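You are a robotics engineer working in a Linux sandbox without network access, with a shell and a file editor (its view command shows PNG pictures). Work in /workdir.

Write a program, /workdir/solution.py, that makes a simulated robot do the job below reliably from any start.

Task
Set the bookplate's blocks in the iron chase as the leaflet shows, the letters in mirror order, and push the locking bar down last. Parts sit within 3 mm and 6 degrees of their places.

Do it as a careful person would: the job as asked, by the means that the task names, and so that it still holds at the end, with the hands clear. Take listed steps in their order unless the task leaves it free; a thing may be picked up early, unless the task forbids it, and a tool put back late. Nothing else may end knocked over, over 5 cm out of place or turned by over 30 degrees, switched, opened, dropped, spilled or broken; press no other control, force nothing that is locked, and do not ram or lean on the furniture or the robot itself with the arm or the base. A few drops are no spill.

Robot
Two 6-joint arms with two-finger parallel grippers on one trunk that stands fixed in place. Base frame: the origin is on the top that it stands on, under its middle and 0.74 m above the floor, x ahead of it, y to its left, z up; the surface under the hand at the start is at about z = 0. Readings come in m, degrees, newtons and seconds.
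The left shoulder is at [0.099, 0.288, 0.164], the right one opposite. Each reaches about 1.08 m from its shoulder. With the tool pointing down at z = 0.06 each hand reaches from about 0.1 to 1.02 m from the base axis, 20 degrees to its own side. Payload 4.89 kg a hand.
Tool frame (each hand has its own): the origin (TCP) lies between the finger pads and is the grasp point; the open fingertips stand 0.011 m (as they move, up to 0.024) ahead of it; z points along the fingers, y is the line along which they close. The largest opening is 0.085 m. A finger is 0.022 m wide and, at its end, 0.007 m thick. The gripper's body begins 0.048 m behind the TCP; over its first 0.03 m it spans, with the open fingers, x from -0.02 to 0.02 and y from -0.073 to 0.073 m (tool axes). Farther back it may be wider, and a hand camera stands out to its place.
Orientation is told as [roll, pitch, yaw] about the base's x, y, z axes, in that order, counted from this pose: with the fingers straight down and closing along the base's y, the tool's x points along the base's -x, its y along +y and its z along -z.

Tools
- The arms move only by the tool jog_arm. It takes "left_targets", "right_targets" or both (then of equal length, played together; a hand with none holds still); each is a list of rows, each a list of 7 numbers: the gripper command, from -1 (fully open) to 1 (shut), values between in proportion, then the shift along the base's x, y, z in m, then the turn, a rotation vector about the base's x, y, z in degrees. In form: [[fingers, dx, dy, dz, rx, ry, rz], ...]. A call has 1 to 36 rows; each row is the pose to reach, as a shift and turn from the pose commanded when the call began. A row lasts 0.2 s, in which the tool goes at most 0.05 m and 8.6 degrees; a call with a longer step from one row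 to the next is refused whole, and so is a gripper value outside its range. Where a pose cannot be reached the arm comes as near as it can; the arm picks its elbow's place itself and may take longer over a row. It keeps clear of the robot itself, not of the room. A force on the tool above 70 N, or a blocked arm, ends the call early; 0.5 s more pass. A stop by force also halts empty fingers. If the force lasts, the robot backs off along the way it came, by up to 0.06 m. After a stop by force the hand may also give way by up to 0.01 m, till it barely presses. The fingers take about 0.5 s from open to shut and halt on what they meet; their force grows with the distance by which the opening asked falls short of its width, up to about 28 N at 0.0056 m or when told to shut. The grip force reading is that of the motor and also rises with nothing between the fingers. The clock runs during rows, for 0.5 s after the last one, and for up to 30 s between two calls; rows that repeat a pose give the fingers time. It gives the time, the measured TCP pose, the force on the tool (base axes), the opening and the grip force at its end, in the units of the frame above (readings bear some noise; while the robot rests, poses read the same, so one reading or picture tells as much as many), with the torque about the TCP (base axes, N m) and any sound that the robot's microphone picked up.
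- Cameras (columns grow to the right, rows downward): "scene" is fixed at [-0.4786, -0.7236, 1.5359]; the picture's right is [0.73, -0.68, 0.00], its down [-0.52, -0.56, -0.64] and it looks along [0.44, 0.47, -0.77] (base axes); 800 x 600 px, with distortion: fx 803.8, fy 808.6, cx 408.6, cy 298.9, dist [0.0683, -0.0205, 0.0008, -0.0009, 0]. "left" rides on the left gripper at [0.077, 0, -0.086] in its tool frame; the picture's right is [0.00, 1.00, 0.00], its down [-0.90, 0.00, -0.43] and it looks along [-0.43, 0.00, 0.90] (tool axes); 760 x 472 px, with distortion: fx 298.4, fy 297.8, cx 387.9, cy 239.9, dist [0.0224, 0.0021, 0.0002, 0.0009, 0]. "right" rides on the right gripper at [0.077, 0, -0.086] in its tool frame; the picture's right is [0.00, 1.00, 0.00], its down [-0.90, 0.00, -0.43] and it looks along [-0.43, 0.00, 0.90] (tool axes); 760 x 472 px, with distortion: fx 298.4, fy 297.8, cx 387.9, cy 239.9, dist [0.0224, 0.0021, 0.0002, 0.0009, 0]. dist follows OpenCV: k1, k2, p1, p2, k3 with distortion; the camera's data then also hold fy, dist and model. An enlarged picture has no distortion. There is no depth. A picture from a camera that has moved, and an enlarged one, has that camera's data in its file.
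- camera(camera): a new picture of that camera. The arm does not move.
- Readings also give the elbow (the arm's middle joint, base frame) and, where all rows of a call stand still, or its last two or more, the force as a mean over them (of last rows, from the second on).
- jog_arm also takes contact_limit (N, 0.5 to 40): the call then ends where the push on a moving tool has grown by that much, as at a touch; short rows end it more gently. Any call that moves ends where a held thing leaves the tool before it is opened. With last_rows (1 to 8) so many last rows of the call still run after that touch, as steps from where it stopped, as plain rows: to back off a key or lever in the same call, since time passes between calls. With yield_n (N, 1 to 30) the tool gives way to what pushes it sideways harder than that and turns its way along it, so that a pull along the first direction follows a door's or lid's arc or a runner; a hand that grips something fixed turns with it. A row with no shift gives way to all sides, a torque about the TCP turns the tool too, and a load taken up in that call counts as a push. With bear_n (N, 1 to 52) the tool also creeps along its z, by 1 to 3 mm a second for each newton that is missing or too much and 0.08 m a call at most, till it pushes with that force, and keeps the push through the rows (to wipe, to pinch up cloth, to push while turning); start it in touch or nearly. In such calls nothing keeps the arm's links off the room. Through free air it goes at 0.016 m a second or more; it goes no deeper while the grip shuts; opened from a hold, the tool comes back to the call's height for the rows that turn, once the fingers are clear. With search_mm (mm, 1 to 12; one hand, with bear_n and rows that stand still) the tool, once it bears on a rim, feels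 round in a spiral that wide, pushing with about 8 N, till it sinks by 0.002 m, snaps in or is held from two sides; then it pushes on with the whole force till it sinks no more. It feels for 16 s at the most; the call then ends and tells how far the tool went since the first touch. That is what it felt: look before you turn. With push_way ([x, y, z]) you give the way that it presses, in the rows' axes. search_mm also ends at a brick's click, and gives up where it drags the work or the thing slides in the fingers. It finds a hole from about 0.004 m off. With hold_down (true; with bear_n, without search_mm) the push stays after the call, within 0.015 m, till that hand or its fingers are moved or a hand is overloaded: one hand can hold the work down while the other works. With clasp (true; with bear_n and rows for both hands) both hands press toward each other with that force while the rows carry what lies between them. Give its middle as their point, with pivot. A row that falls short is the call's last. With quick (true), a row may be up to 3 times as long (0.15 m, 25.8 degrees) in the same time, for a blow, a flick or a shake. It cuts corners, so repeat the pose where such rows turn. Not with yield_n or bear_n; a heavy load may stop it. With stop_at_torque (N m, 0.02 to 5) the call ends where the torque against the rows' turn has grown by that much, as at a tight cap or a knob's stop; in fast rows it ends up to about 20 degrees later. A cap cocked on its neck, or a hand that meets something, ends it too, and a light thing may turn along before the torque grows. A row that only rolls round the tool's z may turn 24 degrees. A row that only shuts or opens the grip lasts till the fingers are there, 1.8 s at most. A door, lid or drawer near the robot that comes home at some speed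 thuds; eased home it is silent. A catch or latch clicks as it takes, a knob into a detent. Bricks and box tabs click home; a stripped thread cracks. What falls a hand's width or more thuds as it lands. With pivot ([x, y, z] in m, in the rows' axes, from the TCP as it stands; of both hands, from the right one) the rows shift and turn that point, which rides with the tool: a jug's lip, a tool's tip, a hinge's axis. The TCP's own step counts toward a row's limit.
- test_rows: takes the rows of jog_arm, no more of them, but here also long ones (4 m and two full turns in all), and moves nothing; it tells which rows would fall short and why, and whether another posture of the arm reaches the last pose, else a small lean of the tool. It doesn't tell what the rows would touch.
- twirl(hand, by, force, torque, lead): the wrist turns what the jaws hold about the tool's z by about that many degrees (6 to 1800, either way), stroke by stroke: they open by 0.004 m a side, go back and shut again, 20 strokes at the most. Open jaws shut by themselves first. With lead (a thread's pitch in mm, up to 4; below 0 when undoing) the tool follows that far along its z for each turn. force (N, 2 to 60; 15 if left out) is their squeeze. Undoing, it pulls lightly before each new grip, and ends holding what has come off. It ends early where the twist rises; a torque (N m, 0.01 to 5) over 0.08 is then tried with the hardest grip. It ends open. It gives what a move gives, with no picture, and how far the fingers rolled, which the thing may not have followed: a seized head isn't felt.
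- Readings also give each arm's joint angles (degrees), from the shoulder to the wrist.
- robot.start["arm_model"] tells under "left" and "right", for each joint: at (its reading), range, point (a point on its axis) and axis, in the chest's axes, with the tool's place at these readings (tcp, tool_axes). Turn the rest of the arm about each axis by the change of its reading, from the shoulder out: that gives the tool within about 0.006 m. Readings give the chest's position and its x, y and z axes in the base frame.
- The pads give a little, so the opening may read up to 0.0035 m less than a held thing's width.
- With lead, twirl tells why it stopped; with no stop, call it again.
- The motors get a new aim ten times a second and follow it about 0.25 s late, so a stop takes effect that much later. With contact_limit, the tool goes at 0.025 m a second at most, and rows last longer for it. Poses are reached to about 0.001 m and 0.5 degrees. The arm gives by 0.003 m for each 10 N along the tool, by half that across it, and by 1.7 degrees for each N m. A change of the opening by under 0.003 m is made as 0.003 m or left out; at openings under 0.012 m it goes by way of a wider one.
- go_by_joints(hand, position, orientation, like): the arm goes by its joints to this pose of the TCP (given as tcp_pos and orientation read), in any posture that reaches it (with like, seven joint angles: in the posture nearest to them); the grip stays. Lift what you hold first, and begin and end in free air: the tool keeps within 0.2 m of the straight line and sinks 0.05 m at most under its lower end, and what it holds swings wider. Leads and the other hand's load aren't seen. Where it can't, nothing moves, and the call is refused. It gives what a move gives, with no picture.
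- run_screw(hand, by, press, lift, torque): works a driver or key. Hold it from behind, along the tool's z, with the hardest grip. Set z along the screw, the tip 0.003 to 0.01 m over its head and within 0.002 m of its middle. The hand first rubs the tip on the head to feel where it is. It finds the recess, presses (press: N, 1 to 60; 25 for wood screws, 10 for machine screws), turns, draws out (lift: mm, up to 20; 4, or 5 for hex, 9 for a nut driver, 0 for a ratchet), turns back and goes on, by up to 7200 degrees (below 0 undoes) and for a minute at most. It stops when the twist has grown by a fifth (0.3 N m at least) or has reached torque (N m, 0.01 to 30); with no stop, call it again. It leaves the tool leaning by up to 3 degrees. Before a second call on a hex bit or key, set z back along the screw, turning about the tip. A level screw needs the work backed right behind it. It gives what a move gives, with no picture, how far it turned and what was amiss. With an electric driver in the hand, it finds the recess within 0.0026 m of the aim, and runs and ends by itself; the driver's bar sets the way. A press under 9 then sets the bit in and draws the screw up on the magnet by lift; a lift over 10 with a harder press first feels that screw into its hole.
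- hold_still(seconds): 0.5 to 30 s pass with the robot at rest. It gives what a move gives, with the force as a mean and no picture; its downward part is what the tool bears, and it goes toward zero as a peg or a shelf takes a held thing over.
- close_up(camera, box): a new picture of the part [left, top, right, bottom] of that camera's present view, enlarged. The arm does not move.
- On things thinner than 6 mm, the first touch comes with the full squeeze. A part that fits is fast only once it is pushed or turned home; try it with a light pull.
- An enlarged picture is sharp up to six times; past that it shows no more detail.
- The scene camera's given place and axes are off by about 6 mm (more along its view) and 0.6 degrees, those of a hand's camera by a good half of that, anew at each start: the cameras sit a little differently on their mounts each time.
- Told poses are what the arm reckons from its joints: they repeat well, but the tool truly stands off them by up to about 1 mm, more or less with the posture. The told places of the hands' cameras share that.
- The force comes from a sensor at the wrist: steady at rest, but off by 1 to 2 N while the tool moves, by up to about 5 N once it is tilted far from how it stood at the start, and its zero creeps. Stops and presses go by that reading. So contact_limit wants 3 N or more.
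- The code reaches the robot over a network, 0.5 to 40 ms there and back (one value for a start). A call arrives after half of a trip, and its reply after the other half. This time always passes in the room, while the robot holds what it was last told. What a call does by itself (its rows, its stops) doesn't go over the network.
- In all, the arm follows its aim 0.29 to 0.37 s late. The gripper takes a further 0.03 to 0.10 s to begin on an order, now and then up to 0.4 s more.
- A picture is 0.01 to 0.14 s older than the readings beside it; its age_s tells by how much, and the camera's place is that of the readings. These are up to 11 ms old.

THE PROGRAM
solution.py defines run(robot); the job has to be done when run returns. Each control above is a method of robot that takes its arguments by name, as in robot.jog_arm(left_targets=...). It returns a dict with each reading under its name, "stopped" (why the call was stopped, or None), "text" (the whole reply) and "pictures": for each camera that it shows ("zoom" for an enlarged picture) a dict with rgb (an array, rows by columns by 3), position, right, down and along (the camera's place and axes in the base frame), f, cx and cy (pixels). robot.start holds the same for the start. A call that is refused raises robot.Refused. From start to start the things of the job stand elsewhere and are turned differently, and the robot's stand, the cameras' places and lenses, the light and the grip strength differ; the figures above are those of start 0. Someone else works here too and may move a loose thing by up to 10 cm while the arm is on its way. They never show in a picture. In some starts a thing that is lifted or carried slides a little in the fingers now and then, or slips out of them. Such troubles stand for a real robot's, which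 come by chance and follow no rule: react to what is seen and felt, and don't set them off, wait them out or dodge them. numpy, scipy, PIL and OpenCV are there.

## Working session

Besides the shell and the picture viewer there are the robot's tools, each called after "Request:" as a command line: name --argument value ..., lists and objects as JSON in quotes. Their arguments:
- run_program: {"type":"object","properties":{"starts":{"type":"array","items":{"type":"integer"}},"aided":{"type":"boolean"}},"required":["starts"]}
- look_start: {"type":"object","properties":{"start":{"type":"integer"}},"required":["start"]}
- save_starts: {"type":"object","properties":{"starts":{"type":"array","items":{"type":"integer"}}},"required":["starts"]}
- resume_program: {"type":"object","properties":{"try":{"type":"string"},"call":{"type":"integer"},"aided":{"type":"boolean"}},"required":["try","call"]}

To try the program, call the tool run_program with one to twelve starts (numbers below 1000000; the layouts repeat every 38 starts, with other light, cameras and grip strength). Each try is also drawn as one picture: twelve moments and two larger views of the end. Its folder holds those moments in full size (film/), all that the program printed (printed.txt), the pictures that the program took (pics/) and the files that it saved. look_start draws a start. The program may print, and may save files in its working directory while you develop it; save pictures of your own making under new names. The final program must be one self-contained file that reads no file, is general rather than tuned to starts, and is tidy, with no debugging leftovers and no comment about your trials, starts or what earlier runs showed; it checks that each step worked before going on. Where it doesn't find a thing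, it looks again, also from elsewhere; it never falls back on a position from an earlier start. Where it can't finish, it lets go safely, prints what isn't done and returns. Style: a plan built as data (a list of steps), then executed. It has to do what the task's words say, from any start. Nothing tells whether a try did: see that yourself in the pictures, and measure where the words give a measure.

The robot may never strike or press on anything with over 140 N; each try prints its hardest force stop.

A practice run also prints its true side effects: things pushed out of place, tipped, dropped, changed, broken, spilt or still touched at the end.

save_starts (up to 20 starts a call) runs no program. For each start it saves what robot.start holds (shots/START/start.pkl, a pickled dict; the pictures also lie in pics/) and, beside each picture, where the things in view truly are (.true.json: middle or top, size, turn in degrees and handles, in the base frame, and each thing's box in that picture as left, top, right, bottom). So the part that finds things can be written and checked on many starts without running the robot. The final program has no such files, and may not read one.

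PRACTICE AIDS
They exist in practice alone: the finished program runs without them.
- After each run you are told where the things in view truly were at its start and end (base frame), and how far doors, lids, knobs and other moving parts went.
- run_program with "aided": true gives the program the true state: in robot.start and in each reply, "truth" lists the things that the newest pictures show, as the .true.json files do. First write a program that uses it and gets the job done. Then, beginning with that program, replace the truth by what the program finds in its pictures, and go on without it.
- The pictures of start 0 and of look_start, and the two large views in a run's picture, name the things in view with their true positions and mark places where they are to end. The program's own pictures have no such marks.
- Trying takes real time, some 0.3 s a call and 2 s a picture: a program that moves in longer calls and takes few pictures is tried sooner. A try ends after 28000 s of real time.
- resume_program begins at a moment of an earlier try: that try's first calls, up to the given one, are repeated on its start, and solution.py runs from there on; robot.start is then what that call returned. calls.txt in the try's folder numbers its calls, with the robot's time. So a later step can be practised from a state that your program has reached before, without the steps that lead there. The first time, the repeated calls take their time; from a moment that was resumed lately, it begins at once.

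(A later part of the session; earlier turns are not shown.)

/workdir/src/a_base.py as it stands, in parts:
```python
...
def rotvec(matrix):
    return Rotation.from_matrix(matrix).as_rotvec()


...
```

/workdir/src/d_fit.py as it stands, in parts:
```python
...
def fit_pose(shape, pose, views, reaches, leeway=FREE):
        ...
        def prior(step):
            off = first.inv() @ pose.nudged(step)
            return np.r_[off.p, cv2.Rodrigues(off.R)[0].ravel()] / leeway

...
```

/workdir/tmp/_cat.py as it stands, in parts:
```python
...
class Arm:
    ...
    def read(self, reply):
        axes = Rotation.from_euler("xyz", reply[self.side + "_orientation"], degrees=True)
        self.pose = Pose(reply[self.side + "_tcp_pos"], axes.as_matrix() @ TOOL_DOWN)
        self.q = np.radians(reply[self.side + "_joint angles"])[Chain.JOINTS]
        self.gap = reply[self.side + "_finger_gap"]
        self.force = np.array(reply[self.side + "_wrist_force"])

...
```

```bash
cd /workdir && cat src/h_bench.py src/x_debug.py build.sh
```

```text
# ----------------------------------------------------------------------------------------------
# The bench: what is known about it, moving over it, and looking at it
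# ----------------------------------------------------------------------------------------------

NO_BALLS = np.zeros((0, 4))
MAST = np.array([[0, 0, z, 0.05] for z in np.arange(0.03, 0.9, 0.06)])
FAMILIES = [["strip", "bar"], ["fern", "flower"], ["E", "X", "space", "L", "I", "B", "R", "S"]]
FAMILY_COUNTS = [2, 3, 9]
# Wide views as (target, eye), told for the left arm; the later ones are for looking again.
SURVEYS = [[((0.39, 0.25, 0), (0.33, 0.25, 0.42)), ((0.22, 0.22, 0), (0.30, 0.20, 0.40))],
           [((0.36, 0.14, 0), (0.28, 0.08, 0.40)), ((0.18, 0.32, 0), (0.38, 0.40, 0.40))],
           [((0.34, 0.36, 0), (0.38, 0.44, 0.44)), ((0.16, 0.16, 0), (0.26, 0.04, 0.42))]]


def family_of(block):
    return next(k for k, names in enumerate(FAMILIES) if block.name in names)


def block_balls(block, pose):
    """Points all over a block, as balls."""
    axes = [np.linspace(-half, half, 2 + int(half / (8 * MM))) for half in block.half]
    points = pose(np.stack(np.meshgrid(*axes), -1).reshape(-1, 3))
    return np.c_[points, np.zeros(len(points))]


class Bench:
    """The two arms and the things round them."""

    def __init__(self, robot):
        self.arms = [Arm(robot, "left"), Arm(robot, "right")]
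        self.parked = set()
        self.chase = None
        self.boards, self.cloths = [], []
        self.leaflet = Solid.spanning(Pose(), (0.44, 0.8), (-0.36, 0.36), (0, 0.28))  # until it is seen
        self.loose, self.placed = [], []
        self.surveys = 0

    def other(self, arm):
        return self.arms[arm is self.arms[0]]

    def arms_for(self, point):
        """Both arms, the nearer one first."""
        return sorted(self.arms, key=lambda arm: np.linalg.norm(arm.chain.base - point))

    # -- room to move ---------------------------------------------------------------------------

    def solids(self, but=None):
        parts = [solid for part in self.loose + self.placed if part is not but for solid in solids_of(part)]
        chase = Chase.solids(self.chase) if self.chase else []
        return [self.leaflet] + self.cloths + self.boards + chase + parts

    @staticmethod
    def room(balls, solids):
        """The least distance of the balls from the table and from the solids."""
        return min([np.min(balls[:, 2] - balls[:, 3])]
                   + [np.min(solid.distance(balls[:, :3]) - balls[:, 3]) for solid in solids])

    def robot_balls(self, arm, q):
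        """What stands near the table of the robot itself, with one arm at q and the other parked."""
        other = self.other(arm)
        return np.r_[MAST, arm.chain.balls(q)[0], other.chain.balls(self.parking(other))[0]]

    def free(self, arm, poses, angles, gap, solids, margin, load=NO_BALLS):
        """Whether the hand, its load and the arm are clear of everything at all the poses."""
        hand = np.r_[gripper_balls(gap), CAMERA_BALLS, load]
        balls = [carried(pose, hand) for pose in poses]
        if self.room(np.concatenate(balls), solids) < margin:
            return False
        if self.room(np.concatenate([arm.chain.balls(q)[1] for q in angles]), solids) < 5 * MM:
            return False
        for hand, q in zip(balls, angles):
            robot = self.robot_balls(arm, q)
            if np.min(cdist(hand[:, :3], robot[:, :3]) - hand[:, 3:] - robot[:, 3]) < 3 * MM:
                return False
        return True

    def route(self, arm, start, q_start, goal, load=NO_BALLS, but=None):
        """The lowest clear way, in three legs: up, across and down. None if there is none."""
        q_goal, solids = arm.chain.solve(goal), self.solids(but)
        if q_goal is None:
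            return None
        gap = FULL_OPENING * (1 - arm.fingers) / 2 if not len(load) else arm.gap
        lowest = min(start.p[2], goal.p[2])
        for level in [lowest] + [z for z in (0.06, 0.075, 0.09, 0.11, 0.15, 0.2, 0.27, 0.35) if z > lowest]:
            up, down = (pose.shifted(Z * max(0, level - pose.p[2])) for pose in (start, goal))
            q_up, q_down = arm.chain.solve(up, q_start), arm.chain.solve(down, q_goal)
            if q_up is None or q_down is None:
                continue
            poses, angles = arm.sweep(up, q_up, down, q_down)
            dense = [a.between(b, s) for a, b in zip([up] + poses, poses) for s in (0.33, 0.67, 1)]
            if (self.free(arm, poses, angles, gap, solids, 9 * MM, load) and self.room(np.concatenate(
                    [carried(pose, np.r_[gripper_balls(gap), load]) for pose in dense]), solids) > 8 * MM):
                return [arm.line(start, up)[:None if up.p[2] > start.p[2] else 0], poses,
                        arm.line(down, goal)[:None if down.p[2] > goal.p[2] else 0]]
        return None

    def way_to(self, arm, goal, load=NO_BALLS, beyond=()):
        """A route from where the arm stands that the robot can follow, and on to further poses."""
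        legs = self.route(arm, arm.pose, arm.q, goal, load)
        return legs if legs and arm.can_follow(sum(legs, []) + list(beyond)) else None

    @staticmethod
    def follow(arm, legs):
        if not legs:
            raise Trouble("there is no clear way")
        for leg in legs:
            stopped = arm.play(leg)
            if stopped:
                raise Trouble(stopped)

    def go(self, arm, goal, load=NO_BALLS):
        self.follow(arm, self.way_to(arm, goal, load))

    @staticmethod
    def resting(arm):
        return Pose([0.42, arm.sign * 0.45, 0.34], TOOL_DOWN)

    @functools.lru_cache
    def parking(self, arm):
        """Joint angles with the arm swung round to the back of its base."""
        q = arm.chain.solve(Pose(arm.chain.base + [0.52, 0, 0.34], TOOL_DOWN))
        q[0] = math.radians(155) * arm.sign * arm.chain.axes[0][2]
        return q

    def swing(self, arm, q):
        self.follow(arm, [arm.sweep(arm.pose, arm.q, arm.chain.forward(q)[0], q)[0]])

    def park(self, arm):
        if arm not in self.parked:
            self.go(arm, self.resting(arm))
            self.swing(arm, self.parking(arm))
            self.parked.add(arm)

    def use(self, arm):
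        """Gives one arm the table to itself."""
        self.park(self.other(arm))
        if arm in self.parked:
            self.parked.remove(arm)
            self.swing(arm, arm.chain.solve(self.resting(arm)))
        return arm

    # -- taking pictures ------------------------------------------------------------------------

    def snap(self, arm, target, span):
        return arm.picture(target, span, self.robot_balls(arm, arm.q))

    def view_from(self, arm, target, span, options):
        """A picture from the first (eye, yaw) that is in reach and has a clear sight, or None."""
        around = target + np.array([compass(a) for a in range(0, 360, 60)]) * span / 6
        solids, asked = self.solids(), 0
        for eye, yaw in options:
            pose = arm.looking(target, eye, yaw)
            wrist = pose([0, 0, -0.24]) - arm.chain.base
            q = arm.chain.solve(pose) if np.linalg.norm(wrist[:2]) > 0.26 else None
            if (q is None or screened(eye, around, self.robot_balls(arm, q)).any()
                    or not self.free(arm, [pose], [q], FULL_OPENING, solids, 25 * MM)):
                continue
            legs = self.way_to(arm, pose)
            if legs:
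                self.follow(arm, legs)
                return self.snap(arm, target, span)
            asked += 1
            if asked > 6:
                break
        return None

    def view_along(self, arm, target, span, azimuth, slant, views=()):
        """A picture from about one direction, and from a new one as against the views so far."""
        def direction(azimuth, slant):
            return compass(azimuth) * math.sin(math.radians(slant)) + Z * math.cos(math.radians(slant))

        distance = np.clip(1.2 * span + 0.1, 0.23, 0.33)
        now, options = heading(-arm.pose.R[:, 0]), []
        for a in range(0, 360, 20):
            for s in (slant, slant + 10, slant + 20, slant - 10):
                way = direction(azimuth + a, s)
                if all(angle_between(way, view.pose.p - target) > 22 for view in views):
                    options += [(angle_between(way, direction(azimuth, slant)) + abs(spin) / 30,
                                 target + way * distance, now + spin) for spin in (0, 70, -70, 140, -140)]
        options.sort(key=lambda option: option[0])
        return self.view_from(arm, target, span, [option[1:] for option in options])

    def view_pair(self, arm, target, span, azimuth, slant, views=()):
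        """The views so far, and two more from opposite sides."""
        views = list(views)
        near = abs(wrap(heading(arm.pose.p - target) - azimuth)) < 90
        for side in (0, 180) if near else (180, 0):
            views += filter(None, [self.view_along(arm, target, span, azimuth + side, slant, views)])
        return views

    def wide_views(self, arm):
        self.use(arm)
        arm.fingers, views, mirror = -1.0, [], np.array([1, arm.sign, 1])
        for target, eye in SURVEYS[self.surveys % len(SURVEYS)]:
            pose = arm.looking(target * mirror, eye * mirror, 0)
            legs = self.way_to(arm, pose)
            if legs:
                self.follow(arm, legs)
                views.append(self.snap(arm, target * mirror, 0.4))
        return views

    # -- finding things -------------------------------------------------------------------------

    def survey(self):
        """Charts the table: the chase, the boards, the leaflet and the duster."""
        views = []
        for _ in SURVEYS:
            for arm in sorted(self.arms, key=lambda arm: arm in self.parked):
                views += self.wide_views(arm)
            self.surveys += 1
            chart = Chart(views)
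            score, chase = chart.chase()
            if score > 0.45:
                break
        else:
            raise Trouble("the chase is not to be seen")
        score, leaflet = chart.leaflet()
        self.leaflet = leaflet if score > 0.5 else self.leaflet
        boards = [chart.board(half, (chart.CELLS[..., 1] * side > 0.08) & (chart.CELLS[..., 0] < 0.45))
                  for side, half in BOARDS.items()]
        self.boards = [board for score, board in boards if score > 0.4]
        self.cloths = chart.cloths()
        if not self.chase or np.linalg.norm(chase.p - self.chase.p) > 6 * MM or chase.degrees_to(self.chase) > 4:
            self.chase_at(chase)
        return views

    def chase_at(self, pose):
        """Notes a new pose of the chase; what is set in it goes along."""
        for part in self.placed:
            part.pose = pose @ self.chase.inv() @ part.pose
        self.chase = pose

    def calibrate(self, arm):
        """Measures the camera's mount on the chase, seen with the wrist turned four ways."""
        self.use(arm)
        views, out = [], heading(self.chase.p - arm.chain.base)
        for spin, height, back in ((-135, 0.30, 0), (-45, 0.22, 0.08), (45, 0.30, 0.12), (135, 0.22, 0)):
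            options = [(self.chase.p + Z * (height + up) - compass(out + spin + more) * back, out + spin + more)
                       for up in (0, 0.05) for more in (0, -20, 20)]
            views += filter(None, [self.view_from(arm, self.chase.p, 0.25, options)])
        if len(views) < 3:
            raise Trouble("the chase can't be seen from enough sides")
        self.chase_at(calibrate(arm, self.chase, views))

    def measure_chase(self, views):
        """Fits the chase to the views. Returns whether it was found near its last place."""
        pose, fit = fit_pose(Chase, self.chase, views, np.array([4, 2.5, 1.5, 1, 0.7]) * MM, FLAT)
        debug('chase', (self.chase.inv() @ pose).p / MM, round(wrap(pose.yaw - self.chase.yaw), 2), 'fit %.2f' % fit)
        if fit > 0.5:
            self.chase_at(Pose([*pose.p[:2], 0], turn(Z, pose.yaw)))
        return fit > 0.5

    def grounds(self, point):
        """The heights at which a part can lie flat about a point."""
        if Chase.solids(self.chase)[0].covers(point):
            return [Chase.FLOOR]
        near = [board for board in self.boards if board.distance(point * [1, 1, 0]) < 25 * MM]
        inside = any(board.covers(point + way * 10 * MM) for board in near for way in [0 * X])
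        return [BOARD_HEIGHT] * bool(near) + [0.0]

    def inspect(self, spot, radius, families):
        """Looks closely at a spot. Returns the part of one of the families there, or None."""
        arm = self.use(self.arms_for(spot)[0])
        arm.fingers = -1.0
        spot = np.array([*spot[:2], 0.016])
        span = max(0.1, 2 * radius + 0.04)
        views = self.view_pair(arm, spot, span, heading(spot - arm.chain.base) + 90, 17)
        known, grounds = self.loose + self.placed, self.grounds(spot)
        for family in sorted(families) if views else ():
            blocks = [BLOCKS[name] for name in FAMILIES[family]]
            play = np.clip(abs(radius - blocks[0].radius) + 8 * MM, 12 * MM, 28 * MM)
            best, *others = recognise(views, spot, blocks, play, known, grounds)
            if best.likeness < 0.3:
                continue
            doubt = any(o.score > 0.97 * best.score and not o.same_reading(best) for o in others)
            if doubt or not best.upright or np.linalg.norm(best.pose.p[:2] - spot[:2]) > 15 * MM:
                across = best.pose.R[:, 2] if 40 < best.pose.tilt < 140 else np.cross(Z, views[0].pose.p - spot)
                views = self.view_pair(arm, best.pose.p, span, heading(across), 18 if best.upright else 35, views)
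                best, *others = recognise(views, best.pose.p, blocks, 8 * MM, known, grounds)
            debug('seen', best.block.name, best.pose.p / MM, 'yaw %.1f tilt %.1f flat %d like %.2f fit %.2f score %.0f' % (best.pose.yaw, best.pose.tilt, best.flat, best.likeness, best.fit, best.score), [(o.block.name, round(o.pose.tilt), round(o.score)) for o in others if not o.same_reading(best)][:1], len(views))
            if best.likeness > 0.3:
                self.loose.append(best)
                return best
        debug('nothing at', spot / MM)
        return None

    def lacking(self):
        """The families of which not all parts are known."""
        counts = np.bincount([family_of(part.block) for part in self.loose + self.placed], minlength=3)
        return [k for k in range(3) if counts[k] < FAMILY_COUNTS[k]]

    def take_stock(self, views):
        """Drops the parts that the wide views no longer show, and inspects all unexplained wood."""
        def shown(part):
            patches = [Patch(view, part.pose.p, 1.1 * part.block.radius, 1 * MM) for view in views
                       if view.sees(part.corners).all()]
            return not patches or max(patch.likeness(part.block, part.pose) for patch in patches) > 0.2

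        self.loose = [part for part in self.loose if shown(part)]
        chart, tried = Chart(views), []
        label = Solid.spanning(self.chase, (-0.025, 0.025), (-0.076, -0.061), (Chase.RIM, Chase.RIM))
        while self.lacking():
            explained = [self.leaflet, label] + self.cloths + [
                solid for part in self.loose + self.placed for solid in solids_of(part)]
            blobs = [blob for blob in chart.blobs(explained, self.boards)
                     if all(np.linalg.norm(blob[0] - spot) > 8 * MM for spot in tried)]
            if not blobs:
                break
            at_hand = [blob for blob in blobs if self.arms_for(blob[0])[0] not in self.parked and blob[2] > 300 * MM ** 2]
            spot, radius, _ = (at_hand or blobs)[0]
            tried.append(spot)
            self.inspect(spot, radius, self.lacking())


import time as _time
np.set_printoptions(precision=1, suppress=True, linewidth=170)
_CLOCK = {"t": 0.0, "n": 0, "k": 0}
def debug(*a):
    print('%4d %4.0f' % (_CLOCK["n"], _CLOCK["t"]), *a)
def keep(tag, view, shape=None, pose=None):
    im = view.rgb.astype('uint8').copy()
    m = shape and match_edges(view, shape, pose, 0.0005)
    if m:
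        for p, w in zip(view.project(pose(m.points)), m.weights):
            cv2.circle(im, tuple(np.int32(p * 16)), 24, (0, 255, 255) if w > .2 else (255, 0, 0), -1, cv2.LINE_AA, 4)
    cv2.imwrite('k%03d_%s.jpg' % (_CLOCK["n"], tag), im[:, :, ::-1])
class _Spy:
    def __init__(s, r): s.r = r; s.start = r.start; s.Refused = r.Refused
    def __getattr__(s, n):
        def call(**k):
            rep = getattr(s.r, n)(**k); _CLOCK["n"] += 1; _CLOCK["t"] = rep.get("time", _CLOCK["t"])
            if n == 'test_rows' and 'fall short' in rep['text']: debug('   test:', rep['text'][:150].replace('\n', ' '))
            if n == 'jog_arm' and (rep['stopped'] and 'contact_limit' not in k or 'sound' in rep['text'] or 'hear' in rep['text'] or rep['stopped'] and 'touch' not in rep['stopped'] and 'contact' not in rep['stopped']):
                debug('   reply:', rep['stopped'], '|', rep['text'][:200].replace('\n', ' '), '|', rep['text'][-150:].replace('\n', ' '))
            return rep
        return call
_run = run
def run(robot):
    import traceback
    t0 = _time.time()
    try: _run(_Spy(robot))
    except Exception: traceback.print_exc(file=__import__('sys').stdout)
    debug('END cpu %.0f wall %.0f' % (_time.process_time(), _time.time() - t0))
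    print(' ' * 1500)
#!/bin/bash
cd /workdir/src; cat a_base.py b_arm.py d_fit.py e_shapes.py f_find.py g_room.py h_bench.py i_job.py x_debug.py $@ > ../solution.py; cd ..; python3 -c "import solution"
```

```bash
cd /workdir && cat src/i_job.py; cat runs/013_start10/printed.txt | cut -c1-220 | head -80
```

```text
# ----------------------------------------------------------------------------------------------
# The plan
# ----------------------------------------------------------------------------------------------

@dataclass
class Step:
    """Set one block at (u, v) in the chase; u runs to the right and v to the head."""
    block: Block
    u: float
    v: float
    way: str  # "slide" up to its neighbour, "close" a row, lay the "strip", or "lock" with the bar

    @property
    def place(self):
        return Pose([self.u, self.v, Chase.FLOOR + self.block.half[2]])


def make_plan(rows):
    """The steps for rows of blocks, from the head to the foot and from right to left."""
    plan, head = [], Chase.INNER[1] - 0.1 * MM
    for names in rows:
        right = Chase.INNER[0] - 0.2 * MM
        for count, name in enumerate(names, 1):
            block = BLOCKS[name]
            way = {"strip": "strip", "bar": "lock"}.get(name, "close" if count == len(names) else "slide")
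            plan.append(Step(block, right - block.half[0], head - block.half[1], way))
            right -= 2 * block.half[0] + 0.05 * MM
        head -= 2 * block.half[1] + 0.1 * MM
    return plan


PLAN = make_plan([["flower", "fern", "flower"],
                  ["strip"],
                  ["E", "X", "space", "L", "I", "B", "R", "I", "S"],
                  ["bar"]])


# ----------------------------------------------------------------------------------------------
# Grips
# ----------------------------------------------------------------------------------------------

KNOB = np.array([0, 0, 27 * MM])  # the middle of the head of the bar's knob
KNOB_WIDTH = 16 * MM


@dataclass
class Grip:
    """Where the tool stands in a block's frame, and how wide the block is there."""
    tool: Pose
    width: float

    @staticmethod
    def at(tips, closing, pointing, width):
        axes = np.array([np.cross(closing, pointing), closing, pointing]).T
        return Grip(Pose(tips - pointing * tip_lead(width), axes), width)


def setting_grips(block):
    """Grips with which the fingers stay clear of the walls and of what is set already."""
    x, y, z = block.half
    if block.name == "bar":
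        return [Grip.at(KNOB - Z * 5 * MM, closing, -Z, KNOB_WIDTH) for closing in (X, -X)]
    depth = {0: 9 * MM, 1: 8 * MM, 2: 5.5 * MM}[family_of(block)]
    aside = min(0, x - 1.5 * MM - PAD_HALF_WIDTH)
    return [Grip.at(np.array([aside, 0, z - depth]), closing, -Z, 2 * y) for closing in (Y, -Y)]


def moving_grips(part):
    """Ways to lift a part and lay it down again, as nearly upright as may be, the best first.

    Each is a grip, the block's direction that is up at the end, and a tilt left for gravity to undo.
    """
    block, axes, ways = part.block, np.eye(3), []
    k_up = np.abs(part.pose.R[2]).argmax()
    up = axes[k_up] * np.sign(part.pose.R[2, k_up])
    for k in {0, 1, 2} - {k_up}:
        side = axes[3 - k - k_up]
        by_knob = block.name == "bar" and k == 0
        width = KNOB_WIDTH if by_knob else 2 * block.half[k]
        if width > 0.07 or k == 2 and block.crests or by_knob and up[2] < 0:
            continue
        turned = k != 2 and up[2] < 0.5 and (k_up != 2 or block.name != "bar")
        goal = (Z if k_up != 2 else side) if turned else up
        for lean, left, lift in itertools.product((0, 15, 30, 42) if turned else (0, 15, -15, 30, -30),
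                                                  (0, 9, 17) if turned else (0,), (0, 5 * MM)):
            pointing = -(up * math.cos(math.radians(lean))
                         + (goal if turned else side) * math.sin(math.radians(lean)))
            sink = PAD_HALF_WIDTH * math.sin(math.radians(abs(lean)))
            tips = up * (lift + max(-5 * MM, 3 * MM + sink - block.half[k_up]))
            if by_knob:
                tips = KNOB + (tips if k_up != 2 else -Z * 5 * MM)
            elif turned:
                sink = PAD_HALF_WIDTH * math.sin(math.radians(90 - lean - left))
                tips = tips + goal * max(0, 4 * MM + sink - np.abs(goal) @ block.half)
            cost = abs(abs(lean) - 20 * turned) / 2 + left / 2 + lift / MM + width / MM / 10
            cost += 60 * (not turned and up[2] < 0.5) + 15 * (by_knob and not turned)
            slides = (0, 0.025, -0.025) if not turned and side @ block.half > 0.05 else (0,)
            ways += [(cost + abs(slide) / MM / 2, Grip.at(tips + side * slide, closing, pointing, width), goal,
                      turning(goal, goal + up * math.tan(math.radians(left))).T)
                     for closing in (axes[k], -axes[k]) for slide in slides]
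    return [way[1:] for way in sorted(ways, key=lambda way: way[0])]


# ----------------------------------------------------------------------------------------------
# The job
# ----------------------------------------------------------------------------------------------

class Compositor(Bench):
    """Carries out the plan."""

    HOVER = 35 * MM

    def __init__(self, robot):
        super().__init__(robot)
        self.holding = None  # the arm, the block and its pose in the tool's frame

    def prepare(self):
        for arm in self.arms:
            arm.move(arm.pose.shifted(Z * max(0.01, 0.34 - arm.pose.p[2])))
        views = self.survey()
        for arm in sorted(self.arms, key=lambda arm: arm in self.parked):
            self.calibrate(arm)
        self.take_stock(views)

    def find(self, block):
        """A freshly seen part that is, or may turn out to be, the block."""
        def doubt(part):
            return (not part.upright) + (part.block is not block) * 2

        for _ in range(3):
            for part in sorted(self.loose, key=doubt):
                if part.block is block or not part.upright and family_of(part.block) == family_of(block):
                    self.loose.remove(part)
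                    part = self.inspect(part.pose.p, part.block.radius, [family_of(block)])
                    if part is None:
                        break
                    if part.block is block or not part.upright:
                        return part
            else:
                if family_of(block) not in self.lacking():
                    self.loose = [part for part in self.loose if family_of(part.block) != family_of(block)]
            self.take_stock(self.survey())
        raise Trouble(f"the {block.name} block is not to be found")

    # -- picking up and putting down ------------------------------------------------------------

    def approach(self, arm, part, tool, width):
        """An opening with which the fingers can come down round a part, or None."""
        q, solids = arm.chain.solve(tool), self.solids(but=part)
        if q is None or np.linalg.norm((tool([0, 0, -0.24]) - arm.chain.base)[:2]) < 0.22:
            return None
        poses = [tool.shifted(Z * up) for up in (0, 10 * MM, 20 * MM)]
        if self.free(arm, poses[:1], [q], width, solids, 1.5 * MM):
            for opening in width + np.array([18, 12, 8]) * MM:
                if self.free(arm, poses, [q] * 3, opening, solids, 2 * MM):
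                    return opening
        return None

    def way_down(self, arm, tool, opening):
        self.use(arm)
        arm.fingers = 1 - 2 * opening / FULL_OPENING
        return self.way_to(arm, tool.shifted(Z * self.HOVER), beyond=[tool])

    def pick(self, arm, part, grip, legs, pose):
        tool = pose @ grip.tool
        self.follow(arm, legs)
        self.loose.remove(part)
        arm.move(tool.shifted(Z * self.HOVER))
        if arm.feel(tool, 3 * MM, limit=5):
            raise Trouble(f"the fingers met something on their way to the {part.block.name} block")
        arm.open_to(0)
        debug('gripped', part.block.name, 'gap %.1f of %.1f' % (arm.gap / MM, grip.width / MM), 'off', tool.inv()(arm.pose.p) / MM, arm.force)
        if not -4 * MM < arm.gap - grip.width < 1.5 * MM:
            raise Trouble(f"the fingers missed the {part.block.name} block")
        self.holding = (arm, part.block, grip.tool.inv())
        arm.move(arm.pose.shifted(Z * 20 * MM), 10 * MM)

    def load(self):
        _, block, held = self.holding
        return block_balls(block, held)

    def let_go(self, arm, by):
        arm.open_to(arm.gap + by)
        self.holding = None
        arm.move(arm.pose.shifted(Z * self.HOVER), 15 * MM)

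    def clearings(self, near, but=None):
        """Free places on the table and on the boards, as (x, y, height), the best first."""
        spots = np.stack(np.meshgrid(np.arange(0.14, 0.47, 0.02), np.arange(-0.5, 0.51, 0.02), [0.0]),
                         -1).reshape(-1, 3)
        edge = np.full(len(spots), 1.0)
        for board in self.boards:
            spots[board.covers(spots), 2] = BOARD_HEIGHT
            beyond = np.abs(board.pose.inv()(spots))[:, :2] - board.half[:2]
            edge = np.minimum(edge, np.abs(beyond.max(axis=1)))
        things = [solid for solid in self.solids(but) if all(solid is not board for board in self.boards)]
        space = np.min([solid.distance(spots + Z * 5 * MM) for solid in things], axis=0)
        reach = np.min([np.linalg.norm(spots - arm.chain.base, axis=1) for arm in self.arms], axis=0)
        good = (edge > 25 * MM) & (space > 42 * MM) & (reach > 0.29) & (self.leaflet.distance(spots) > 0.09)
        cost = np.linalg.norm(spots - near, axis=1) - 4 * np.minimum(space, 0.07) - 3 * np.minimum(edge, 0.04)
        return spots[good][np.argsort(cost[good])]

    def put_downs(self, arm, part, grip, up, tilt, start):
        """Tool poses that lay a held block on a free place, with its direction `up` on top."""
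        block, solids = part.block, self.solids(but=part)
        axes = turning(up, Z) @ tilt
        now = heading((start.R @ (axes @ grip.tool.R).T)[:, 0])
        halo = block_balls(block, Pose())[:, :3]
        halo += np.sign(halo) * (1 - np.abs(up)) * 14 * MM
        hand = np.r_[gripper_balls(grip.width + 16 * MM), gripper_balls(grip.width), CAMERA_BALLS]
        for spot in self.clearings(start.p * [1, 1, 0], but=part)[:80:2]:
            for spin in (0, 45, -45, 90, -90, 135, -135, 180):
                R = turn(Z, now + spin) @ axes
                pose = Pose(spot - Z * (block.corners @ R[2]).min(), R)
                around = pose(halo) * [1, 1, 0] + Z * (spot[2] + 3 * MM)
                on_board = [any(board.covers(point) for board in self.boards) for point in around[[0, -1]]]
                tool = pose @ grip.tool
                if (self.room(np.c_[around, np.zeros(len(around))], solids) < 2.5 * MM
                        or spot[2] > 0 and not any(board.covers(pose(halo * 0.8)).all() for board in self.boards)
                        or self.room(carried(tool, hand), solids) < 2 * MM):
                    continue
                q = arm.chain.solve(tool)
                if (q is not None and np.linalg.norm((tool([0, 0, -0.24]) - arm.chain.base)[:2]) > 0.27
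                        and self.free(arm, [tool], [q], grip.width, solids, 2 * MM)):
                    yield tool, pose

    def put_down(self, arm, part, grip, up, tilt):
        """Lays the held block on a free place."""
        for tool, pose in itertools.islice(self.put_downs(arm, part, grip, up, tilt, arm.pose), 12):
            legs = self.way_to(arm, tool.shifted(Z * 15 * MM), self.load(), beyond=[tool])
            if legs:
                self.follow(arm, legs)
                touched = arm.feel(tool.shifted(-Z * 6 * MM), 1 * MM)
                debug('put down', part.block.name, pose.p / MM, touched, (arm.pose.p - tool.p) / MM)
                self.let_go(arm, 16 * MM)
                self.loose.append(Part(part.block, Pose(pose.p, pose.R @ tilt.T)))
                return
        raise Trouble("there is no free place to lay a block on")

    def restage(self, part):
        """Moves a part to where it is easily reached, and stands it up."""
        ways = moving_grips(part)
        for arm in self.arms_for(part.pose.p):
            asked = 0
            for grip, up, tilt in ways:
                tool = part.pose @ grip.tool
                opening = self.approach(arm, part, tool, grip.width)
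                if opening and next(self.put_downs(arm, part, grip, up, tilt, tool), None):
                    legs = self.way_down(arm, tool, opening)
                    if legs:
                        debug('restage', part.block.name, arm.side, 'lean %.0f' % angle_between(tool.R[:, 2], -Z), up, 'left %.0f' % angle_between(tilt @ up, up))
                        self.pick(arm, part, grip, legs, part.pose)
                        self.put_down(arm, part, grip, up, tilt)
                        return
                    asked += 1
                    if asked > 12:
                        break
        raise Trouble(f"the {part.block.name} block can't be gripped where it lies")

    # -- setting a block in the chase -----------------------------------------------------------

    def fetch(self, part, step):
        """Picks a part up in the way that its setting needs. Returns whether that was possible."""
        block = part.block
        if not part.upright or not part.flat and block.colour == BROWN:
            return False
        poses = [part.pose @ Pose(R=turn(Z, half)) for half in ((0, 180) if block.two_way else (0,))]
        for arm in self.arms_for(part.pose.p):
            ways = []
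            for grip in setting_grips(block):
                there = self.chase @ step.place @ grip.tool
                q = arm.chain.solve(there)
                if q is None or abs(q[5]) > math.radians(168) or not self.free(
                        arm, [there.shifted(Z * 20 * MM)], [q], grip.width + 8 * MM, [self.leaflet], 4 * MM):
                    continue
                for pose in poses:
                    opening = self.approach(arm, part, pose @ grip.tool, grip.width)
                    if opening:
                        roll = abs(q[5] - arm.chain.solve(pose @ grip.tool)[5])
                        ways.append((roll - opening / MM / 5, grip, pose, opening))
            for _, grip, pose, opening in sorted(ways, key=lambda way: way[0]):
                legs = self.way_down(arm, pose @ grip.tool, opening)
                if legs:
                    self.pick(arm, part, grip, legs, pose)
                    return True
        return False

    def check_hold(self):
        """Measures how the block sits in the fingers. Returns the picture's view."""
        arm, block, held = self.holding
        view = self.snap(arm, (arm.pose @ held).p, 2.4 * block.radius)
        closing = np.abs(held.R[1]) > 0.7
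        leeway = np.r_[np.where(closing, 0.5 * MM, 4 * MM), np.where(closing, 10, 3 if block.name == "bar" else 0.7)]
        pose, fit = fit_pose(block, arm.pose @ held, [view], np.array([3, 2, 1.5, 1, 0.6, 0.4]) * MM, leeway)
        off = (arm.pose @ held).inv() @ pose
        debug('in hand', block.name, off.p / MM, np.degrees(rotvec(off.R)), 'fit %.2f' % fit, 'gap %.1f' % (arm.gap / MM))
        keep('hand_' + block.name, view, block, pose)
        if fit > 0.3:
            self.holding = (arm, block, arm.pose.inv() @ pose)

    def tool_for(self, step, u=0.0, v=0.0, up=0.0, dip=0.0):
        """The tool pose with the held block off its place by so many mm, its right end dipped."""
        off = Pose(np.array([u, v, up]) * MM, turn(Y, dip))
        return self.chase @ step.place @ off @ self.holding[2].inv()

    def offset(self, step):
        arm, _, held = self.holding
        return (self.chase @ step.place).inv()((arm.pose @ held).p) / MM

    def bump(self, step, way, distance, back=0.15):
        """Moves the held block along the chase's axes until it touches. Returns whether it did."""
        arm, way = self.holding[0], self.chase.R @ way
        touched = arm.feel(arm.pose.shifted(way * distance * MM))
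        debug('  bump', self.chase.R.T @ way, touched, self.offset(step), arm.force)
        if touched and back:
            arm.move(arm.pose.shifted(-way * back * MM))
        return touched

    def lower(self, step, up, pace=2 * MM):
        arm = self.holding[0]
        if arm.feel(arm.pose.shifted(Z * (up - self.offset(step)[2]) * MM), pace):
            debug('  blocked', self.offset(step), arm.force)
            raise Trouble(f"something is in the way of the {step.block.name} block")

    def set_down(self, step):
        self.bump(step, -Z, 5, back=0)
        self.let_go(self.holding[0], 8 * MM)

    def slide_in(self, step):
        arm = self.holding[0]
        arm.move(self.tool_for(step, -2.5, -2.5, 27))
        if step.way == "close":
            self.lower(step, 14)
            self.bump(step, X, 6, back=0.3)
            self.lower(step, 1.5, 1 * MM)
        else:
            self.lower(step, 2)
            self.bump(step, X, 6)
        self.bump(step, Y, 6)
        self.set_down(step)

    def dip_in(self, step, v):
        """Brings a full-length part in: right end first and up to the wall, then level."""
        arm, dip = self.holding[0], 4.0
        arm.move(self.tool_for(step, -2.5, v, 19, dip))
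        self.lower(step, 12, 1 * MM)
        self.bump(step, X, 6, back=0.4)
        u, v, up = self.offset(step)
        path = [self.tool_for(step, u + 0.2 * (dip - d) / dip, v, up - 1.37 * (dip - d), d) for d in np.linspace(dip, 0, 9)]
        blocked = arm.play(path, contact_limit=4)
        debug('  levelled', blocked, self.offset(step), arm.force)

    def lay_strip(self, step):
        arm = self.holding[0]
        arm.move(self.tool_for(step, -2.5, -15, 27))
        self.dip_in(step, -15)
        self.lower(step, 2, 1 * MM)
        self.set_down(step)
        arm.fingers = -0.8
        face = step.place.p - Y * (step.block.half[1] + PAD_HALF_WIDTH)
        for closing in (X, -X):
            tool = self.chase @ Grip.at(face - Z * 3.5 * MM, closing, -Z, 76.5 * MM).tool
            back = tool.shifted(-self.chase.R[:, 1] * 22 * MM)
            legs = self.way_to(arm, back.shifted(Z * 30 * MM), beyond=[back, tool])
            if legs:
                self.follow(arm, legs)
                if arm.feel(back, 2 * MM):
                    raise Trouble("the fingers can't get behind the strip")
                arm.feel(tool.shifted(-self.chase.R[:, 1] * 3 * MM), 1.5 * MM)
                touched = arm.feel(tool.shifted(self.chase.R[:, 1] * 4 * MM))
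                debug('  pushed', touched, (self.chase.R.T @ (arm.pose.p - tool.p)) / MM, arm.force)
                arm.move(arm.pose.shifted(-self.chase.R[:, 1] * 3 * MM))
                arm.move(arm.pose.shifted(Z * self.HOVER))
                return

    def lock(self, step):
        arm = self.holding[0]
        arm.move(self.tool_for(step, 0, -3, 27))
        self.lower(step, 13.5)
        self.bump(step, Y, 7, back=0.4)
        self.dip_in(step, self.offset(step)[1])
        self.bump(step, -Z, 12, back=0)
        self.let_go(arm, 16 * MM)
        arm.open_to(0)
        for limit in (4, 10, 20, 40):
            touched = arm.feel(arm.pose.shifted(-Z * (30 if limit == 4 else 14) * MM), 0.85 * MM, limit)
            debug('  press', limit, touched, 'tip z %.1f' % ((arm.pose.p[2] - tip_lead(0)) / MM), arm.force)
        arm.move(arm.pose.shifted(Z * self.HOVER))

    def insert(self, step):
        arm = self.holding[0]
        self.go(arm, self.tool_for(step, -2.5, -2.5, 34), self.load())
        self.measure_chase([self.snap(arm, self.chase.p, 0.5)])
        self.check_hold()
        {"slide": self.slide_in, "close": self.slide_in, "strip": self.lay_strip, "lock": self.lock}[step.way](step)
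        self.placed.append(Part(step.block, self.chase @ step.place))
        return arm

    def proofread(self, arm):
        """Looks at what is set."""
        arm.fingers = -1.0
        views = self.view_pair(arm, self.chase.p + Z * 0.02, 0.22, self.chase.yaw + 90, 14)
        self.measure_chase(views)
        for step, part in zip(PLAN, self.placed):
            seen = fitted(part.block, self.chase @ step.place, views)
            off = (self.chase @ step.place).inv() @ seen.pose
            if part is self.placed[-1] or len(self.placed) == 14:
                debug('  proof', part.block.name, off.p / MM, np.degrees(rotvec(off.R)), 'fit %.2f like %.2f' % (seen.fit, seen.likeness))
        keep('proof', views[0])

    def recover(self):
        """After a mishap: lays down what is held, and raises the hand."""
        for arm in self.arms:
            if arm in self.parked:
                continue
            if self.holding and self.holding[0] is arm and arm.gap > 5 * MM:
                _, block, held = self.holding
                arm.move(arm.pose.shifted(Z * 30 * MM), 10 * MM)
                pose = arm.pose @ held
                k = np.abs(pose.R[2]).argmax()
                self.put_down(arm, Part(block, pose), Grip(held.inv(), arm.gap), np.eye(3)[k] * np.sign(pose.R[2, k]), np.eye(3))
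            else:
                if arm.fingers > 0.99:
                    arm.open_to(arm.gap + 8 * MM)
                arm.move(arm.pose.shifted(Z * max(0.0, 0.09 - arm.pose.p[2])), 15 * MM)
        self.holding = None

    def carry_out(self, step):
        for _ in range(10):
            try:
                part = self.find(step.block)
                if part.block is step.block and self.fetch(part, step):
                    self.proofread(self.insert(step))
                    return
                self.restage(part)
            except Trouble as trouble:
                print(f"Trying again: {trouble}")
                self.recover()
        raise Trouble(f"the {step.block.name} block could not be set")


def run(robot):
    compositor = Compositor(robot)
    try:
        compositor.prepare()
        for step in PLAN:
            compositor.carry_out(step)
    except Trouble as trouble:
        print(f"Not done: {trouble}")
    for arm in compositor.arms:
        compositor.park(arm)
  57   95 seen X [431.6 368.   19. ] yaw 125.8 tilt 0.0 flat 1 like 0.84 fit 0.44 score 1014 [('X', 0, 960)] 2
  63  102 seen E [432.8 238.   18.5] yaw 47.4 tilt 0.0 flat 1 like 0.85 fit 0.60 score 884 [('B', 0, 665)] 2
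  69  109 seen B [382.7 181.9  18.6] yaw -53.3 tilt 0.2 flat 1 like 0.90 fit 0.61 score 931 [('R', 0, 688)] 2
  75  116 seen S [297.6 172.5  16.1] yaw 158.8 tilt 21.5 flat 0 like 0.82 fit 0.48 score 684 [('S', 22, 586)] 2
  81  122 seen R [311.7 231.1  18.4] yaw -154.8 tilt 0.0 flat 1 like 0.86 fit 0.67 score 1021 [('B', 0, 802)] 2
Traceback (most recent call last):
  File "solution.py", line 1893, in run
    try: _run(_Spy(robot))
         ~~~~^^^^^^^^^^^^^
  File "solution.py", line 1858, in run
    compositor.prepare()
    ~~~~~~~~~~~~~~~~~~^^
  File "solution.py", line 1536, in prepare
    self.take_stock(views)
    ~~~~~~~~~~~~~~~^^^^^^^
  File "solution.py", line 1411, in take_stock
    self.inspect(spot, radius, self.lacking())
    ~~~~~~~~~~~~^^^^^^^^^^^^^^^^^^^^^^^^^^^^^^
  File "solution.py", line 1371, in inspect
    best, *others = recognise(views, spot, blocks, play, known, grounds)
                    ~~~~~~~~~^^^^^^^^^^^^^^^^^^^^^^^^^^^^^^^^^^^^^^^^^^^
  File "solution.py", line 885, in recognise
    return sorted((sharpen(part, views, known, grounds) for part, in climbed), key=lambda part: -part.score)
  File "solution.py", line 885, in <genexpr>
    return sorted((sharpen(part, views, known, grounds) for part, in climbed), key=lambda part: -part.score)
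                   ~~~~~~~^^^^^^^^^^^^^^^^^^^^^^^^^^^^^
  File "solution.py", line 861, in sharpen
    free = fitted(part.block, part.pose, views, known)
  File "solution.py", line 842, in fitted
    pose, fit = fit_pose(block, pose, views, np.array([1.5, 1, 0.7, 0.5, 0.4]) * MM, leeway)
                ~~~~~~~~^^^^^^^^^^^^^^^^^^^^^^^^^^^^^^^^^^^^^^^^^^^^^^^^^^^^^^^^^^^^^^^^^^^^
  File "solution.py", line 493, in fit_pose
    pose = pose.nudged(solve_step(misses, weights, 6, prior, tolerance))
                       ~~~~~~~~~~^^^^^^^^^^^^^^^^^^^^^^^^^^^^^^^^^^^^^^
  File "solution.py", line 462, in solve_step
    step = -np.linalg.solve(slope.T @ (slope * trust[:, None]) + pull.T @ pull,
            ~~~~~~~~~~~~~~~^^^^^^^^^^^^^^^^^^^^^^^^^^^^^^^^^^^^^^^^^^^^^^^^^^^^
numpy.linalg.LinAlgError: Singular matrix
  87  131 END cpu 21 wall 131
                                                                                                                                                                                                                            
```

View /workdir/start0/pics/000_scene.png

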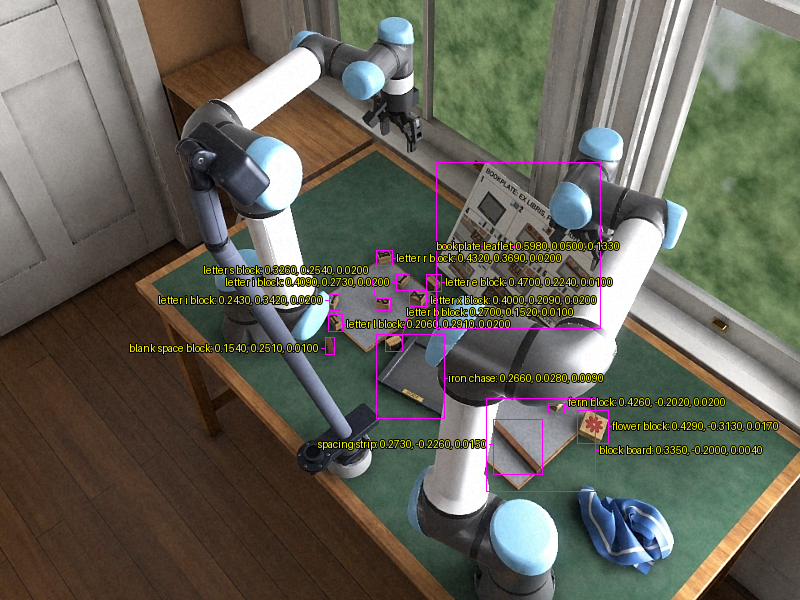

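```bash
cd /workdir && python3 - <<'E'
import re
p='src/d_fit.py'; s=open(p).read()
s=s.replace("np.r_[off.p, cv2.Rodrigues(off.R)[0].ravel()] / leeway","np.r_[off.p, rotvec(off.R)] / leeway")
open(p,'w').write(s)
E
python3 - <<'E'
import cv2,numpy as np,timeit
from scipy.spatial.transform import Rotation
R=cv2.Rodrigues(np.array([1e-6,0,0]))[0]; print(R, cv2.Rodrigues(R)[0].ravel())
print(timeit.timeit(lambda: Rotation.from_matrix(R).as_rotvec(),number=1000))
E
./build.sh
```

```text
[[ 1.e+00  0.e+00  0.e+00]
 [ 0.e+00  1.e+00 -1.e-06]
 [ 0.e+00  1.e-06  1.e+00]] [0. 0. 0.]
0.03258783900128037
```

Request:
run_program --starts '[10,0,1]'

```text
start 10: the program ran to its end; ended at 1248 s after 784 calls; force stops 0; side effects: none; picture: runs/014_start10/film.png
truly, at the start (base frame, m): iron chase middle [0.266, 0.038, 0.009], turned -87.0 degrees; letter e block middle [0.433, 0.238, 0.02], turned 47.0 degrees; letter x block middle [0.432, 0.368, 0.02], turned 126.0 degrees; blank space block middle [0.165, 0.256, 0.01], turned -131.0 degrees; letter i block middle [0.456, 0.316, 0.016], turned -89.0 degrees; letter b block middle [0.383, 0.182, 0.02], turned -53.0 degrees; letter r block middle [0.312, 0.231, 0.02], turned -155.0 degrees; letter i block middle [0.152, 0.372, 0.012], turned 118.0 degrees; letter s block middle [0.298, 0.172, 0.017], turned 159.0 degrees; fern block middle [0.347, -0.25, 0.02], turned 57.0 degrees; flower block middle [0.364, -0.132, 0.02], turned 178.0 degrees; flower block middle [0.453, -0.168, 0.02], turned 155.0 degrees; spacing strip middle [0.28, -0.2, 0.015], turned -92.0 degrees; locking bar middle [0.178, -0.28, 0.026], turned 41.0 degrees; bookplate leaflet middle [0.606, 0.04, 0.133], turned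 -91.0 degrees; type board middle [0.325, 0.28, 0.004], turned -90.0 degrees
truly, at the end (base frame, m): iron chase middle [0.267, 0.038, 0.009], turned -87.0 degrees; letter e block middle [0.248, -0.032, 0.018], turned -87.0 degrees; letter x block middle [0.247, -0.011, 0.018], turned -87.0 degrees; blank space block middle [0.246, 0.007, 0.016], turned -87.0 degrees; letter l block middle [0.245, 0.023, 0.018], turned -87.0 degrees; letter i block middle [0.244, 0.038, 0.018], turned -87.0 degrees; letter b block middle [0.243, 0.054, 0.018], turned -87.0 degrees; letter r block middle [0.242, 0.075, 0.018], turned -87.0 degrees; letter i block middle [0.152, 0.372, 0.012], turned 118.0 degrees; letter s block middle [0.298, 0.172, 0.017], turned 159.0 degrees; fern block middle [0.301, 0.039, 0.018], turned -87.0 degrees; flower block middle [0.299, 0.093, 0.018], turned -87.0 degrees; flower block middle [0.304, -0.014, 0.018], turned 93.0 degrees; spacing strip middle [0.268, 0.038, 0.013], turned -87.0 degrees; locking bar middle [0.178, -0.28, 0.026], turned 41.0 degrees
osture reaches the l
 776 1237    test: right hand would fall short: row 35, 36 (row 35: the arm would meet the robot's body; short by 0.022 m and 2.0 degrees; no clear posture reaches the l
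 777 1237    test: right hand would fall short: row 33, 34, 35, 36 (row 33: the arm would meet the other arm; short by 0.006 m and 1.0 degrees; no clear posture reaches 
 778 1237    test: right hand would fall short: row 35, 36 (row 35: the arm would meet the robot's body; short by 0.02 m and 2.0 degrees; no clear posture reaches the la
 779 1237    test: right hand would fall short: row 33, 34, 35, 36 (row 33: the arm would meet the other arm; short by 0.006 m and 1.0 degrees; no clear posture reaches 
 780 1237    test: right hand would fall short: row 35, 36 (row 35: the arm would meet the robot's body; short by 0.02 m and 2.0 degrees; no clear posture reaches the la
Trying again: the I block can't be gripped where it lies
Not done: the I block could not be set
 784 1248 END cpu 109 wall 1431

start 0: the program ran to its end; ended at 740 s after 460 calls; force stops 0; side effects: none; picture: runs/014_start0/film.png
truly, at the start (base frame, m): iron chase middle [0.266, 0.028, 0.009], turned -76.0 degrees; letter e block middle [0.47, 0.224, 0.01], turned -4.0 degrees; letter x block middle [0.4, 0.209, 0.02], turned 18.0 degrees; blank space block middle [0.154, 0.251, 0.01], turned -26.0 degrees; letter l block middle [0.206, 0.291, 0.02], turned 170.0 degrees; letter i block middle [0.409, 0.273, 0.02], turned -78.0 degrees; letter b block middle [0.27, 0.152, 0.01], turned -81.0 degrees; letter r block middle [0.432, 0.369, 0.02], turned -114.0 degrees; letter i block middle [0.243, 0.342, 0.02], turned 121.0 degrees; letter s block middle [0.326, 0.254, 0.02], turned 35.0 degrees; fern block middle [0.426, -0.202, 0.02], turned -84.0 degrees; flower block middle [0.417, -0.112, 0.02], turned 79.0 degrees; flower block middle [0.429, -0.313,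 0.017], turned -67.0 degrees; spacing strip middle [0.273, -0.226, 0.015], turned 83.0 degrees; bookplate leaflet middle [0.598, 0.05, 0.133], turned -95.0 degrees; block board middle [0.335, -0.2, 0.004], turned -90.0 degrees
truly, at the end (base frame, m): iron chase middle [0.266, 0.028, 0.009], turned -76.0 degrees; letter e block middle [0.47, 0.224, 0.01], turned -4.0 degrees; letter x block middle [0.4, 0.209, 0.02], turned 18.0 degrees; blank space block middle [0.154, 0.251, 0.01], turned -26.0 degrees; letter l block middle [0.206, 0.291, 0.02], turned 170.0 degrees; letter i block middle [0.409, 0.273, 0.02], turned -78.0 degrees; letter b block middle [0.27, 0.152, 0.01], turned -81.0 degrees; letter r block middle [0.432, 0.369, 0.02], turned -114.0 degrees; letter i block middle [0.243, 0.342, 0.02], turned 121.0 degrees; letter s block middle [0.326, 0.254, 0.02], turned 35.0 degrees; fern block middle [0.3, 0.036, 0.018], turned -76.0 degrees; flower block middle [0.313, -0.016, 0.018], turned 104.0 degrees; flower block middle [0.286, 0.088, 0.018], turned -76.0 degrees; spacing strip middle [0.25, 0.098, 0.023], turned 104.0 degrees; locking bar middle [0.145, -0.205, 0.025], turned 17.0 degrees
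988 [('S', 95, 979)] 4
Trying again: the L block can't be gripped where it lies
 404  616 seen R [270.4 151.9  10.6] yaw 148.4 tilt 90.0 flat 1 like 0.88 fit 0.47 score 1034 [('B', 90, 1032)] 4
Trying again: the R block can't be gripped where it lies
 417  632 seen L [468.9 223.5   9.4] yaw 101.9 tilt 90.0 flat 1 like 0.90 fit 0.47 score 975 [('S', 95, 935)] 4
Trying again: the L block can't be gripped where it lies
 430  663 seen B [270.5 151.7  10.6] yaw -67.4 tilt 90.0 flat 1 like 0.92 fit 0.42 score 1050 [('R', 90, 1042)] 4
Trying again: the B block can't be gripped where it lies
 443  680 seen E [469.  223.7  10.4] yaw -0.8 tilt 94.7 flat 0 like 0.90 fit 0.60 score 1027 [('L', 90, 946)] 4
Trying again: the E block can't be gripped where it lies
 456  711 seen L [468.6 223.5   9.8] yaw -70.9 tilt 90.0 flat 1 like 0.88 fit 0.56 score 975 [('L', 90, 971)] 4
Trying again: the L block can't be gripped where it lies
Not done: the E block could not be set
 460  740 END cpu 192 wall 925

start 1: the program ran to its end; ended at 1343 s after 855 calls; force stops 0; side effects: pressed on window front2 with the arm or base; picture: runs/014_start1/film.png
truly, at the start (base frame, m): iron chase middle [0.295, -0.055, 0.009], turned -99.0 degrees; letter e block middle [0.346, 0.226, 0.02], turned 101.0 degrees; letter x block middle [0.36, 0.275, 0.02], turned -179.0 degrees; blank space block middle [0.127, 0.102, 0.01], turned 155.0 degrees; letter l block middle [0.144, 0.271, 0.012], turned -153.0 degrees; letter i block middle [0.464, 0.194, 0.006], turned 16.0 degrees; letter b block middle [0.424, 0.153, 0.02], turned -130.0 degrees; letter r block middle [0.287, 0.088, 0.02], turned -165.0 degrees; letter i block middle [0.265, 0.299, 0.006], turned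 -171.0 degrees; letter s block middle [0.443, 0.301, 0.008], turned -117.0 degrees; fern block middle [0.347, -0.3, 0.02], turned -85.0 degrees; flower block middle [0.367, -0.216, 0.02], turned 166.0 degrees; flower block middle [0.393, -0.411, 0.018], turned -133.0 degrees; spacing strip middle [0.28, -0.3, 0.015], turned -92.0 degrees; locking bar middle [0.178, -0.295, 0.02], turned 90.0 degrees; bookplate leaflet middle [0.592, -0.108, 0.133], turned -88.0 degrees
truly, at the end (base frame, m): iron chase middle [0.295, -0.056, 0.009], turned -99.0 degrees; letter e block middle [0.262, -0.12, 0.018], turned -99.0 degrees; letter x block middle [0.265, -0.1, 0.018], turned -99.0 degrees; blank space block middle [0.268, -0.081, 0.016], turned 80.0 degrees; letter l block middle [0.271, -0.066, 0.018], turned -100.0 degrees; letter i block middle [0.464, 0.194, 0.006], turned -34.0 degrees; letter b block middle [0.276, -0.035, 0.018], turned -100.0 degrees; letter r block middle [0.279, -0.014, 0.018], turned -99.0 degrees; letter i block middle [0.273, -0.051, 0.018], turned 80.0 degrees; letter s block middle [0.443, 0.301, 0.008], turned -117.0 degrees; fern block middle [0.329, -0.062, 0.018], turned -99.0 degrees; flower block middle [0.338, -0.009, 0.018], turned -99.0 degrees; flower block middle [0.32, -0.115, 0.018], turned -99.0 degrees; spacing strip middle [0.297, -0.056, 0.013], turned -99.0 degrees; locking bar middle [0.178, -0.295, 0.02], turned 90.0 degrees
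e 856 [('S', 101, 843)] 4
Trying again: the I block can't be gripped where it lies
 799 1234 seen I [464.  194.9   6.1] yaw -118.1 tilt 90.0 flat 1 like 0.89 fit 0.44 score 872 [('S', 99, 847)] 4
Trying again: the I block can't be gripped where it lies
 812 1256 seen I [463.7 195.    6.4] yaw -75.1 tilt 90.0 flat 1 like 0.90 fit 0.45 score 882 [('S', 99, 839)] 4
Trying again: the I block can't be gripped where it lies
 825 1276 seen I [463.2 195.1   7.4] yaw -37.7 tilt 98.7 flat 0 like 0.93 fit 0.43 score 910 [('L', 90, 768)] 4
Trying again: the I block can't be gripped where it lies
 838 1297 seen I [463.2 195.3   7.5] yaw -38.5 tilt 98.4 flat 0 like 0.92 fit 0.40 score 898 [('S', 99, 840)] 4
Trying again: the I block can't be gripped where it lies
 851 1323 seen I [463.8 194.8   6.3] yaw 96.7 tilt 90.0 flat 1 like 0.90 fit 0.43 score 877 [('S', 90, 768)] 4
Trying again: the I block can't be gripped where it lies
Not done: the I block could not be set
 855 1343 END cpu 222 wall 1626
```

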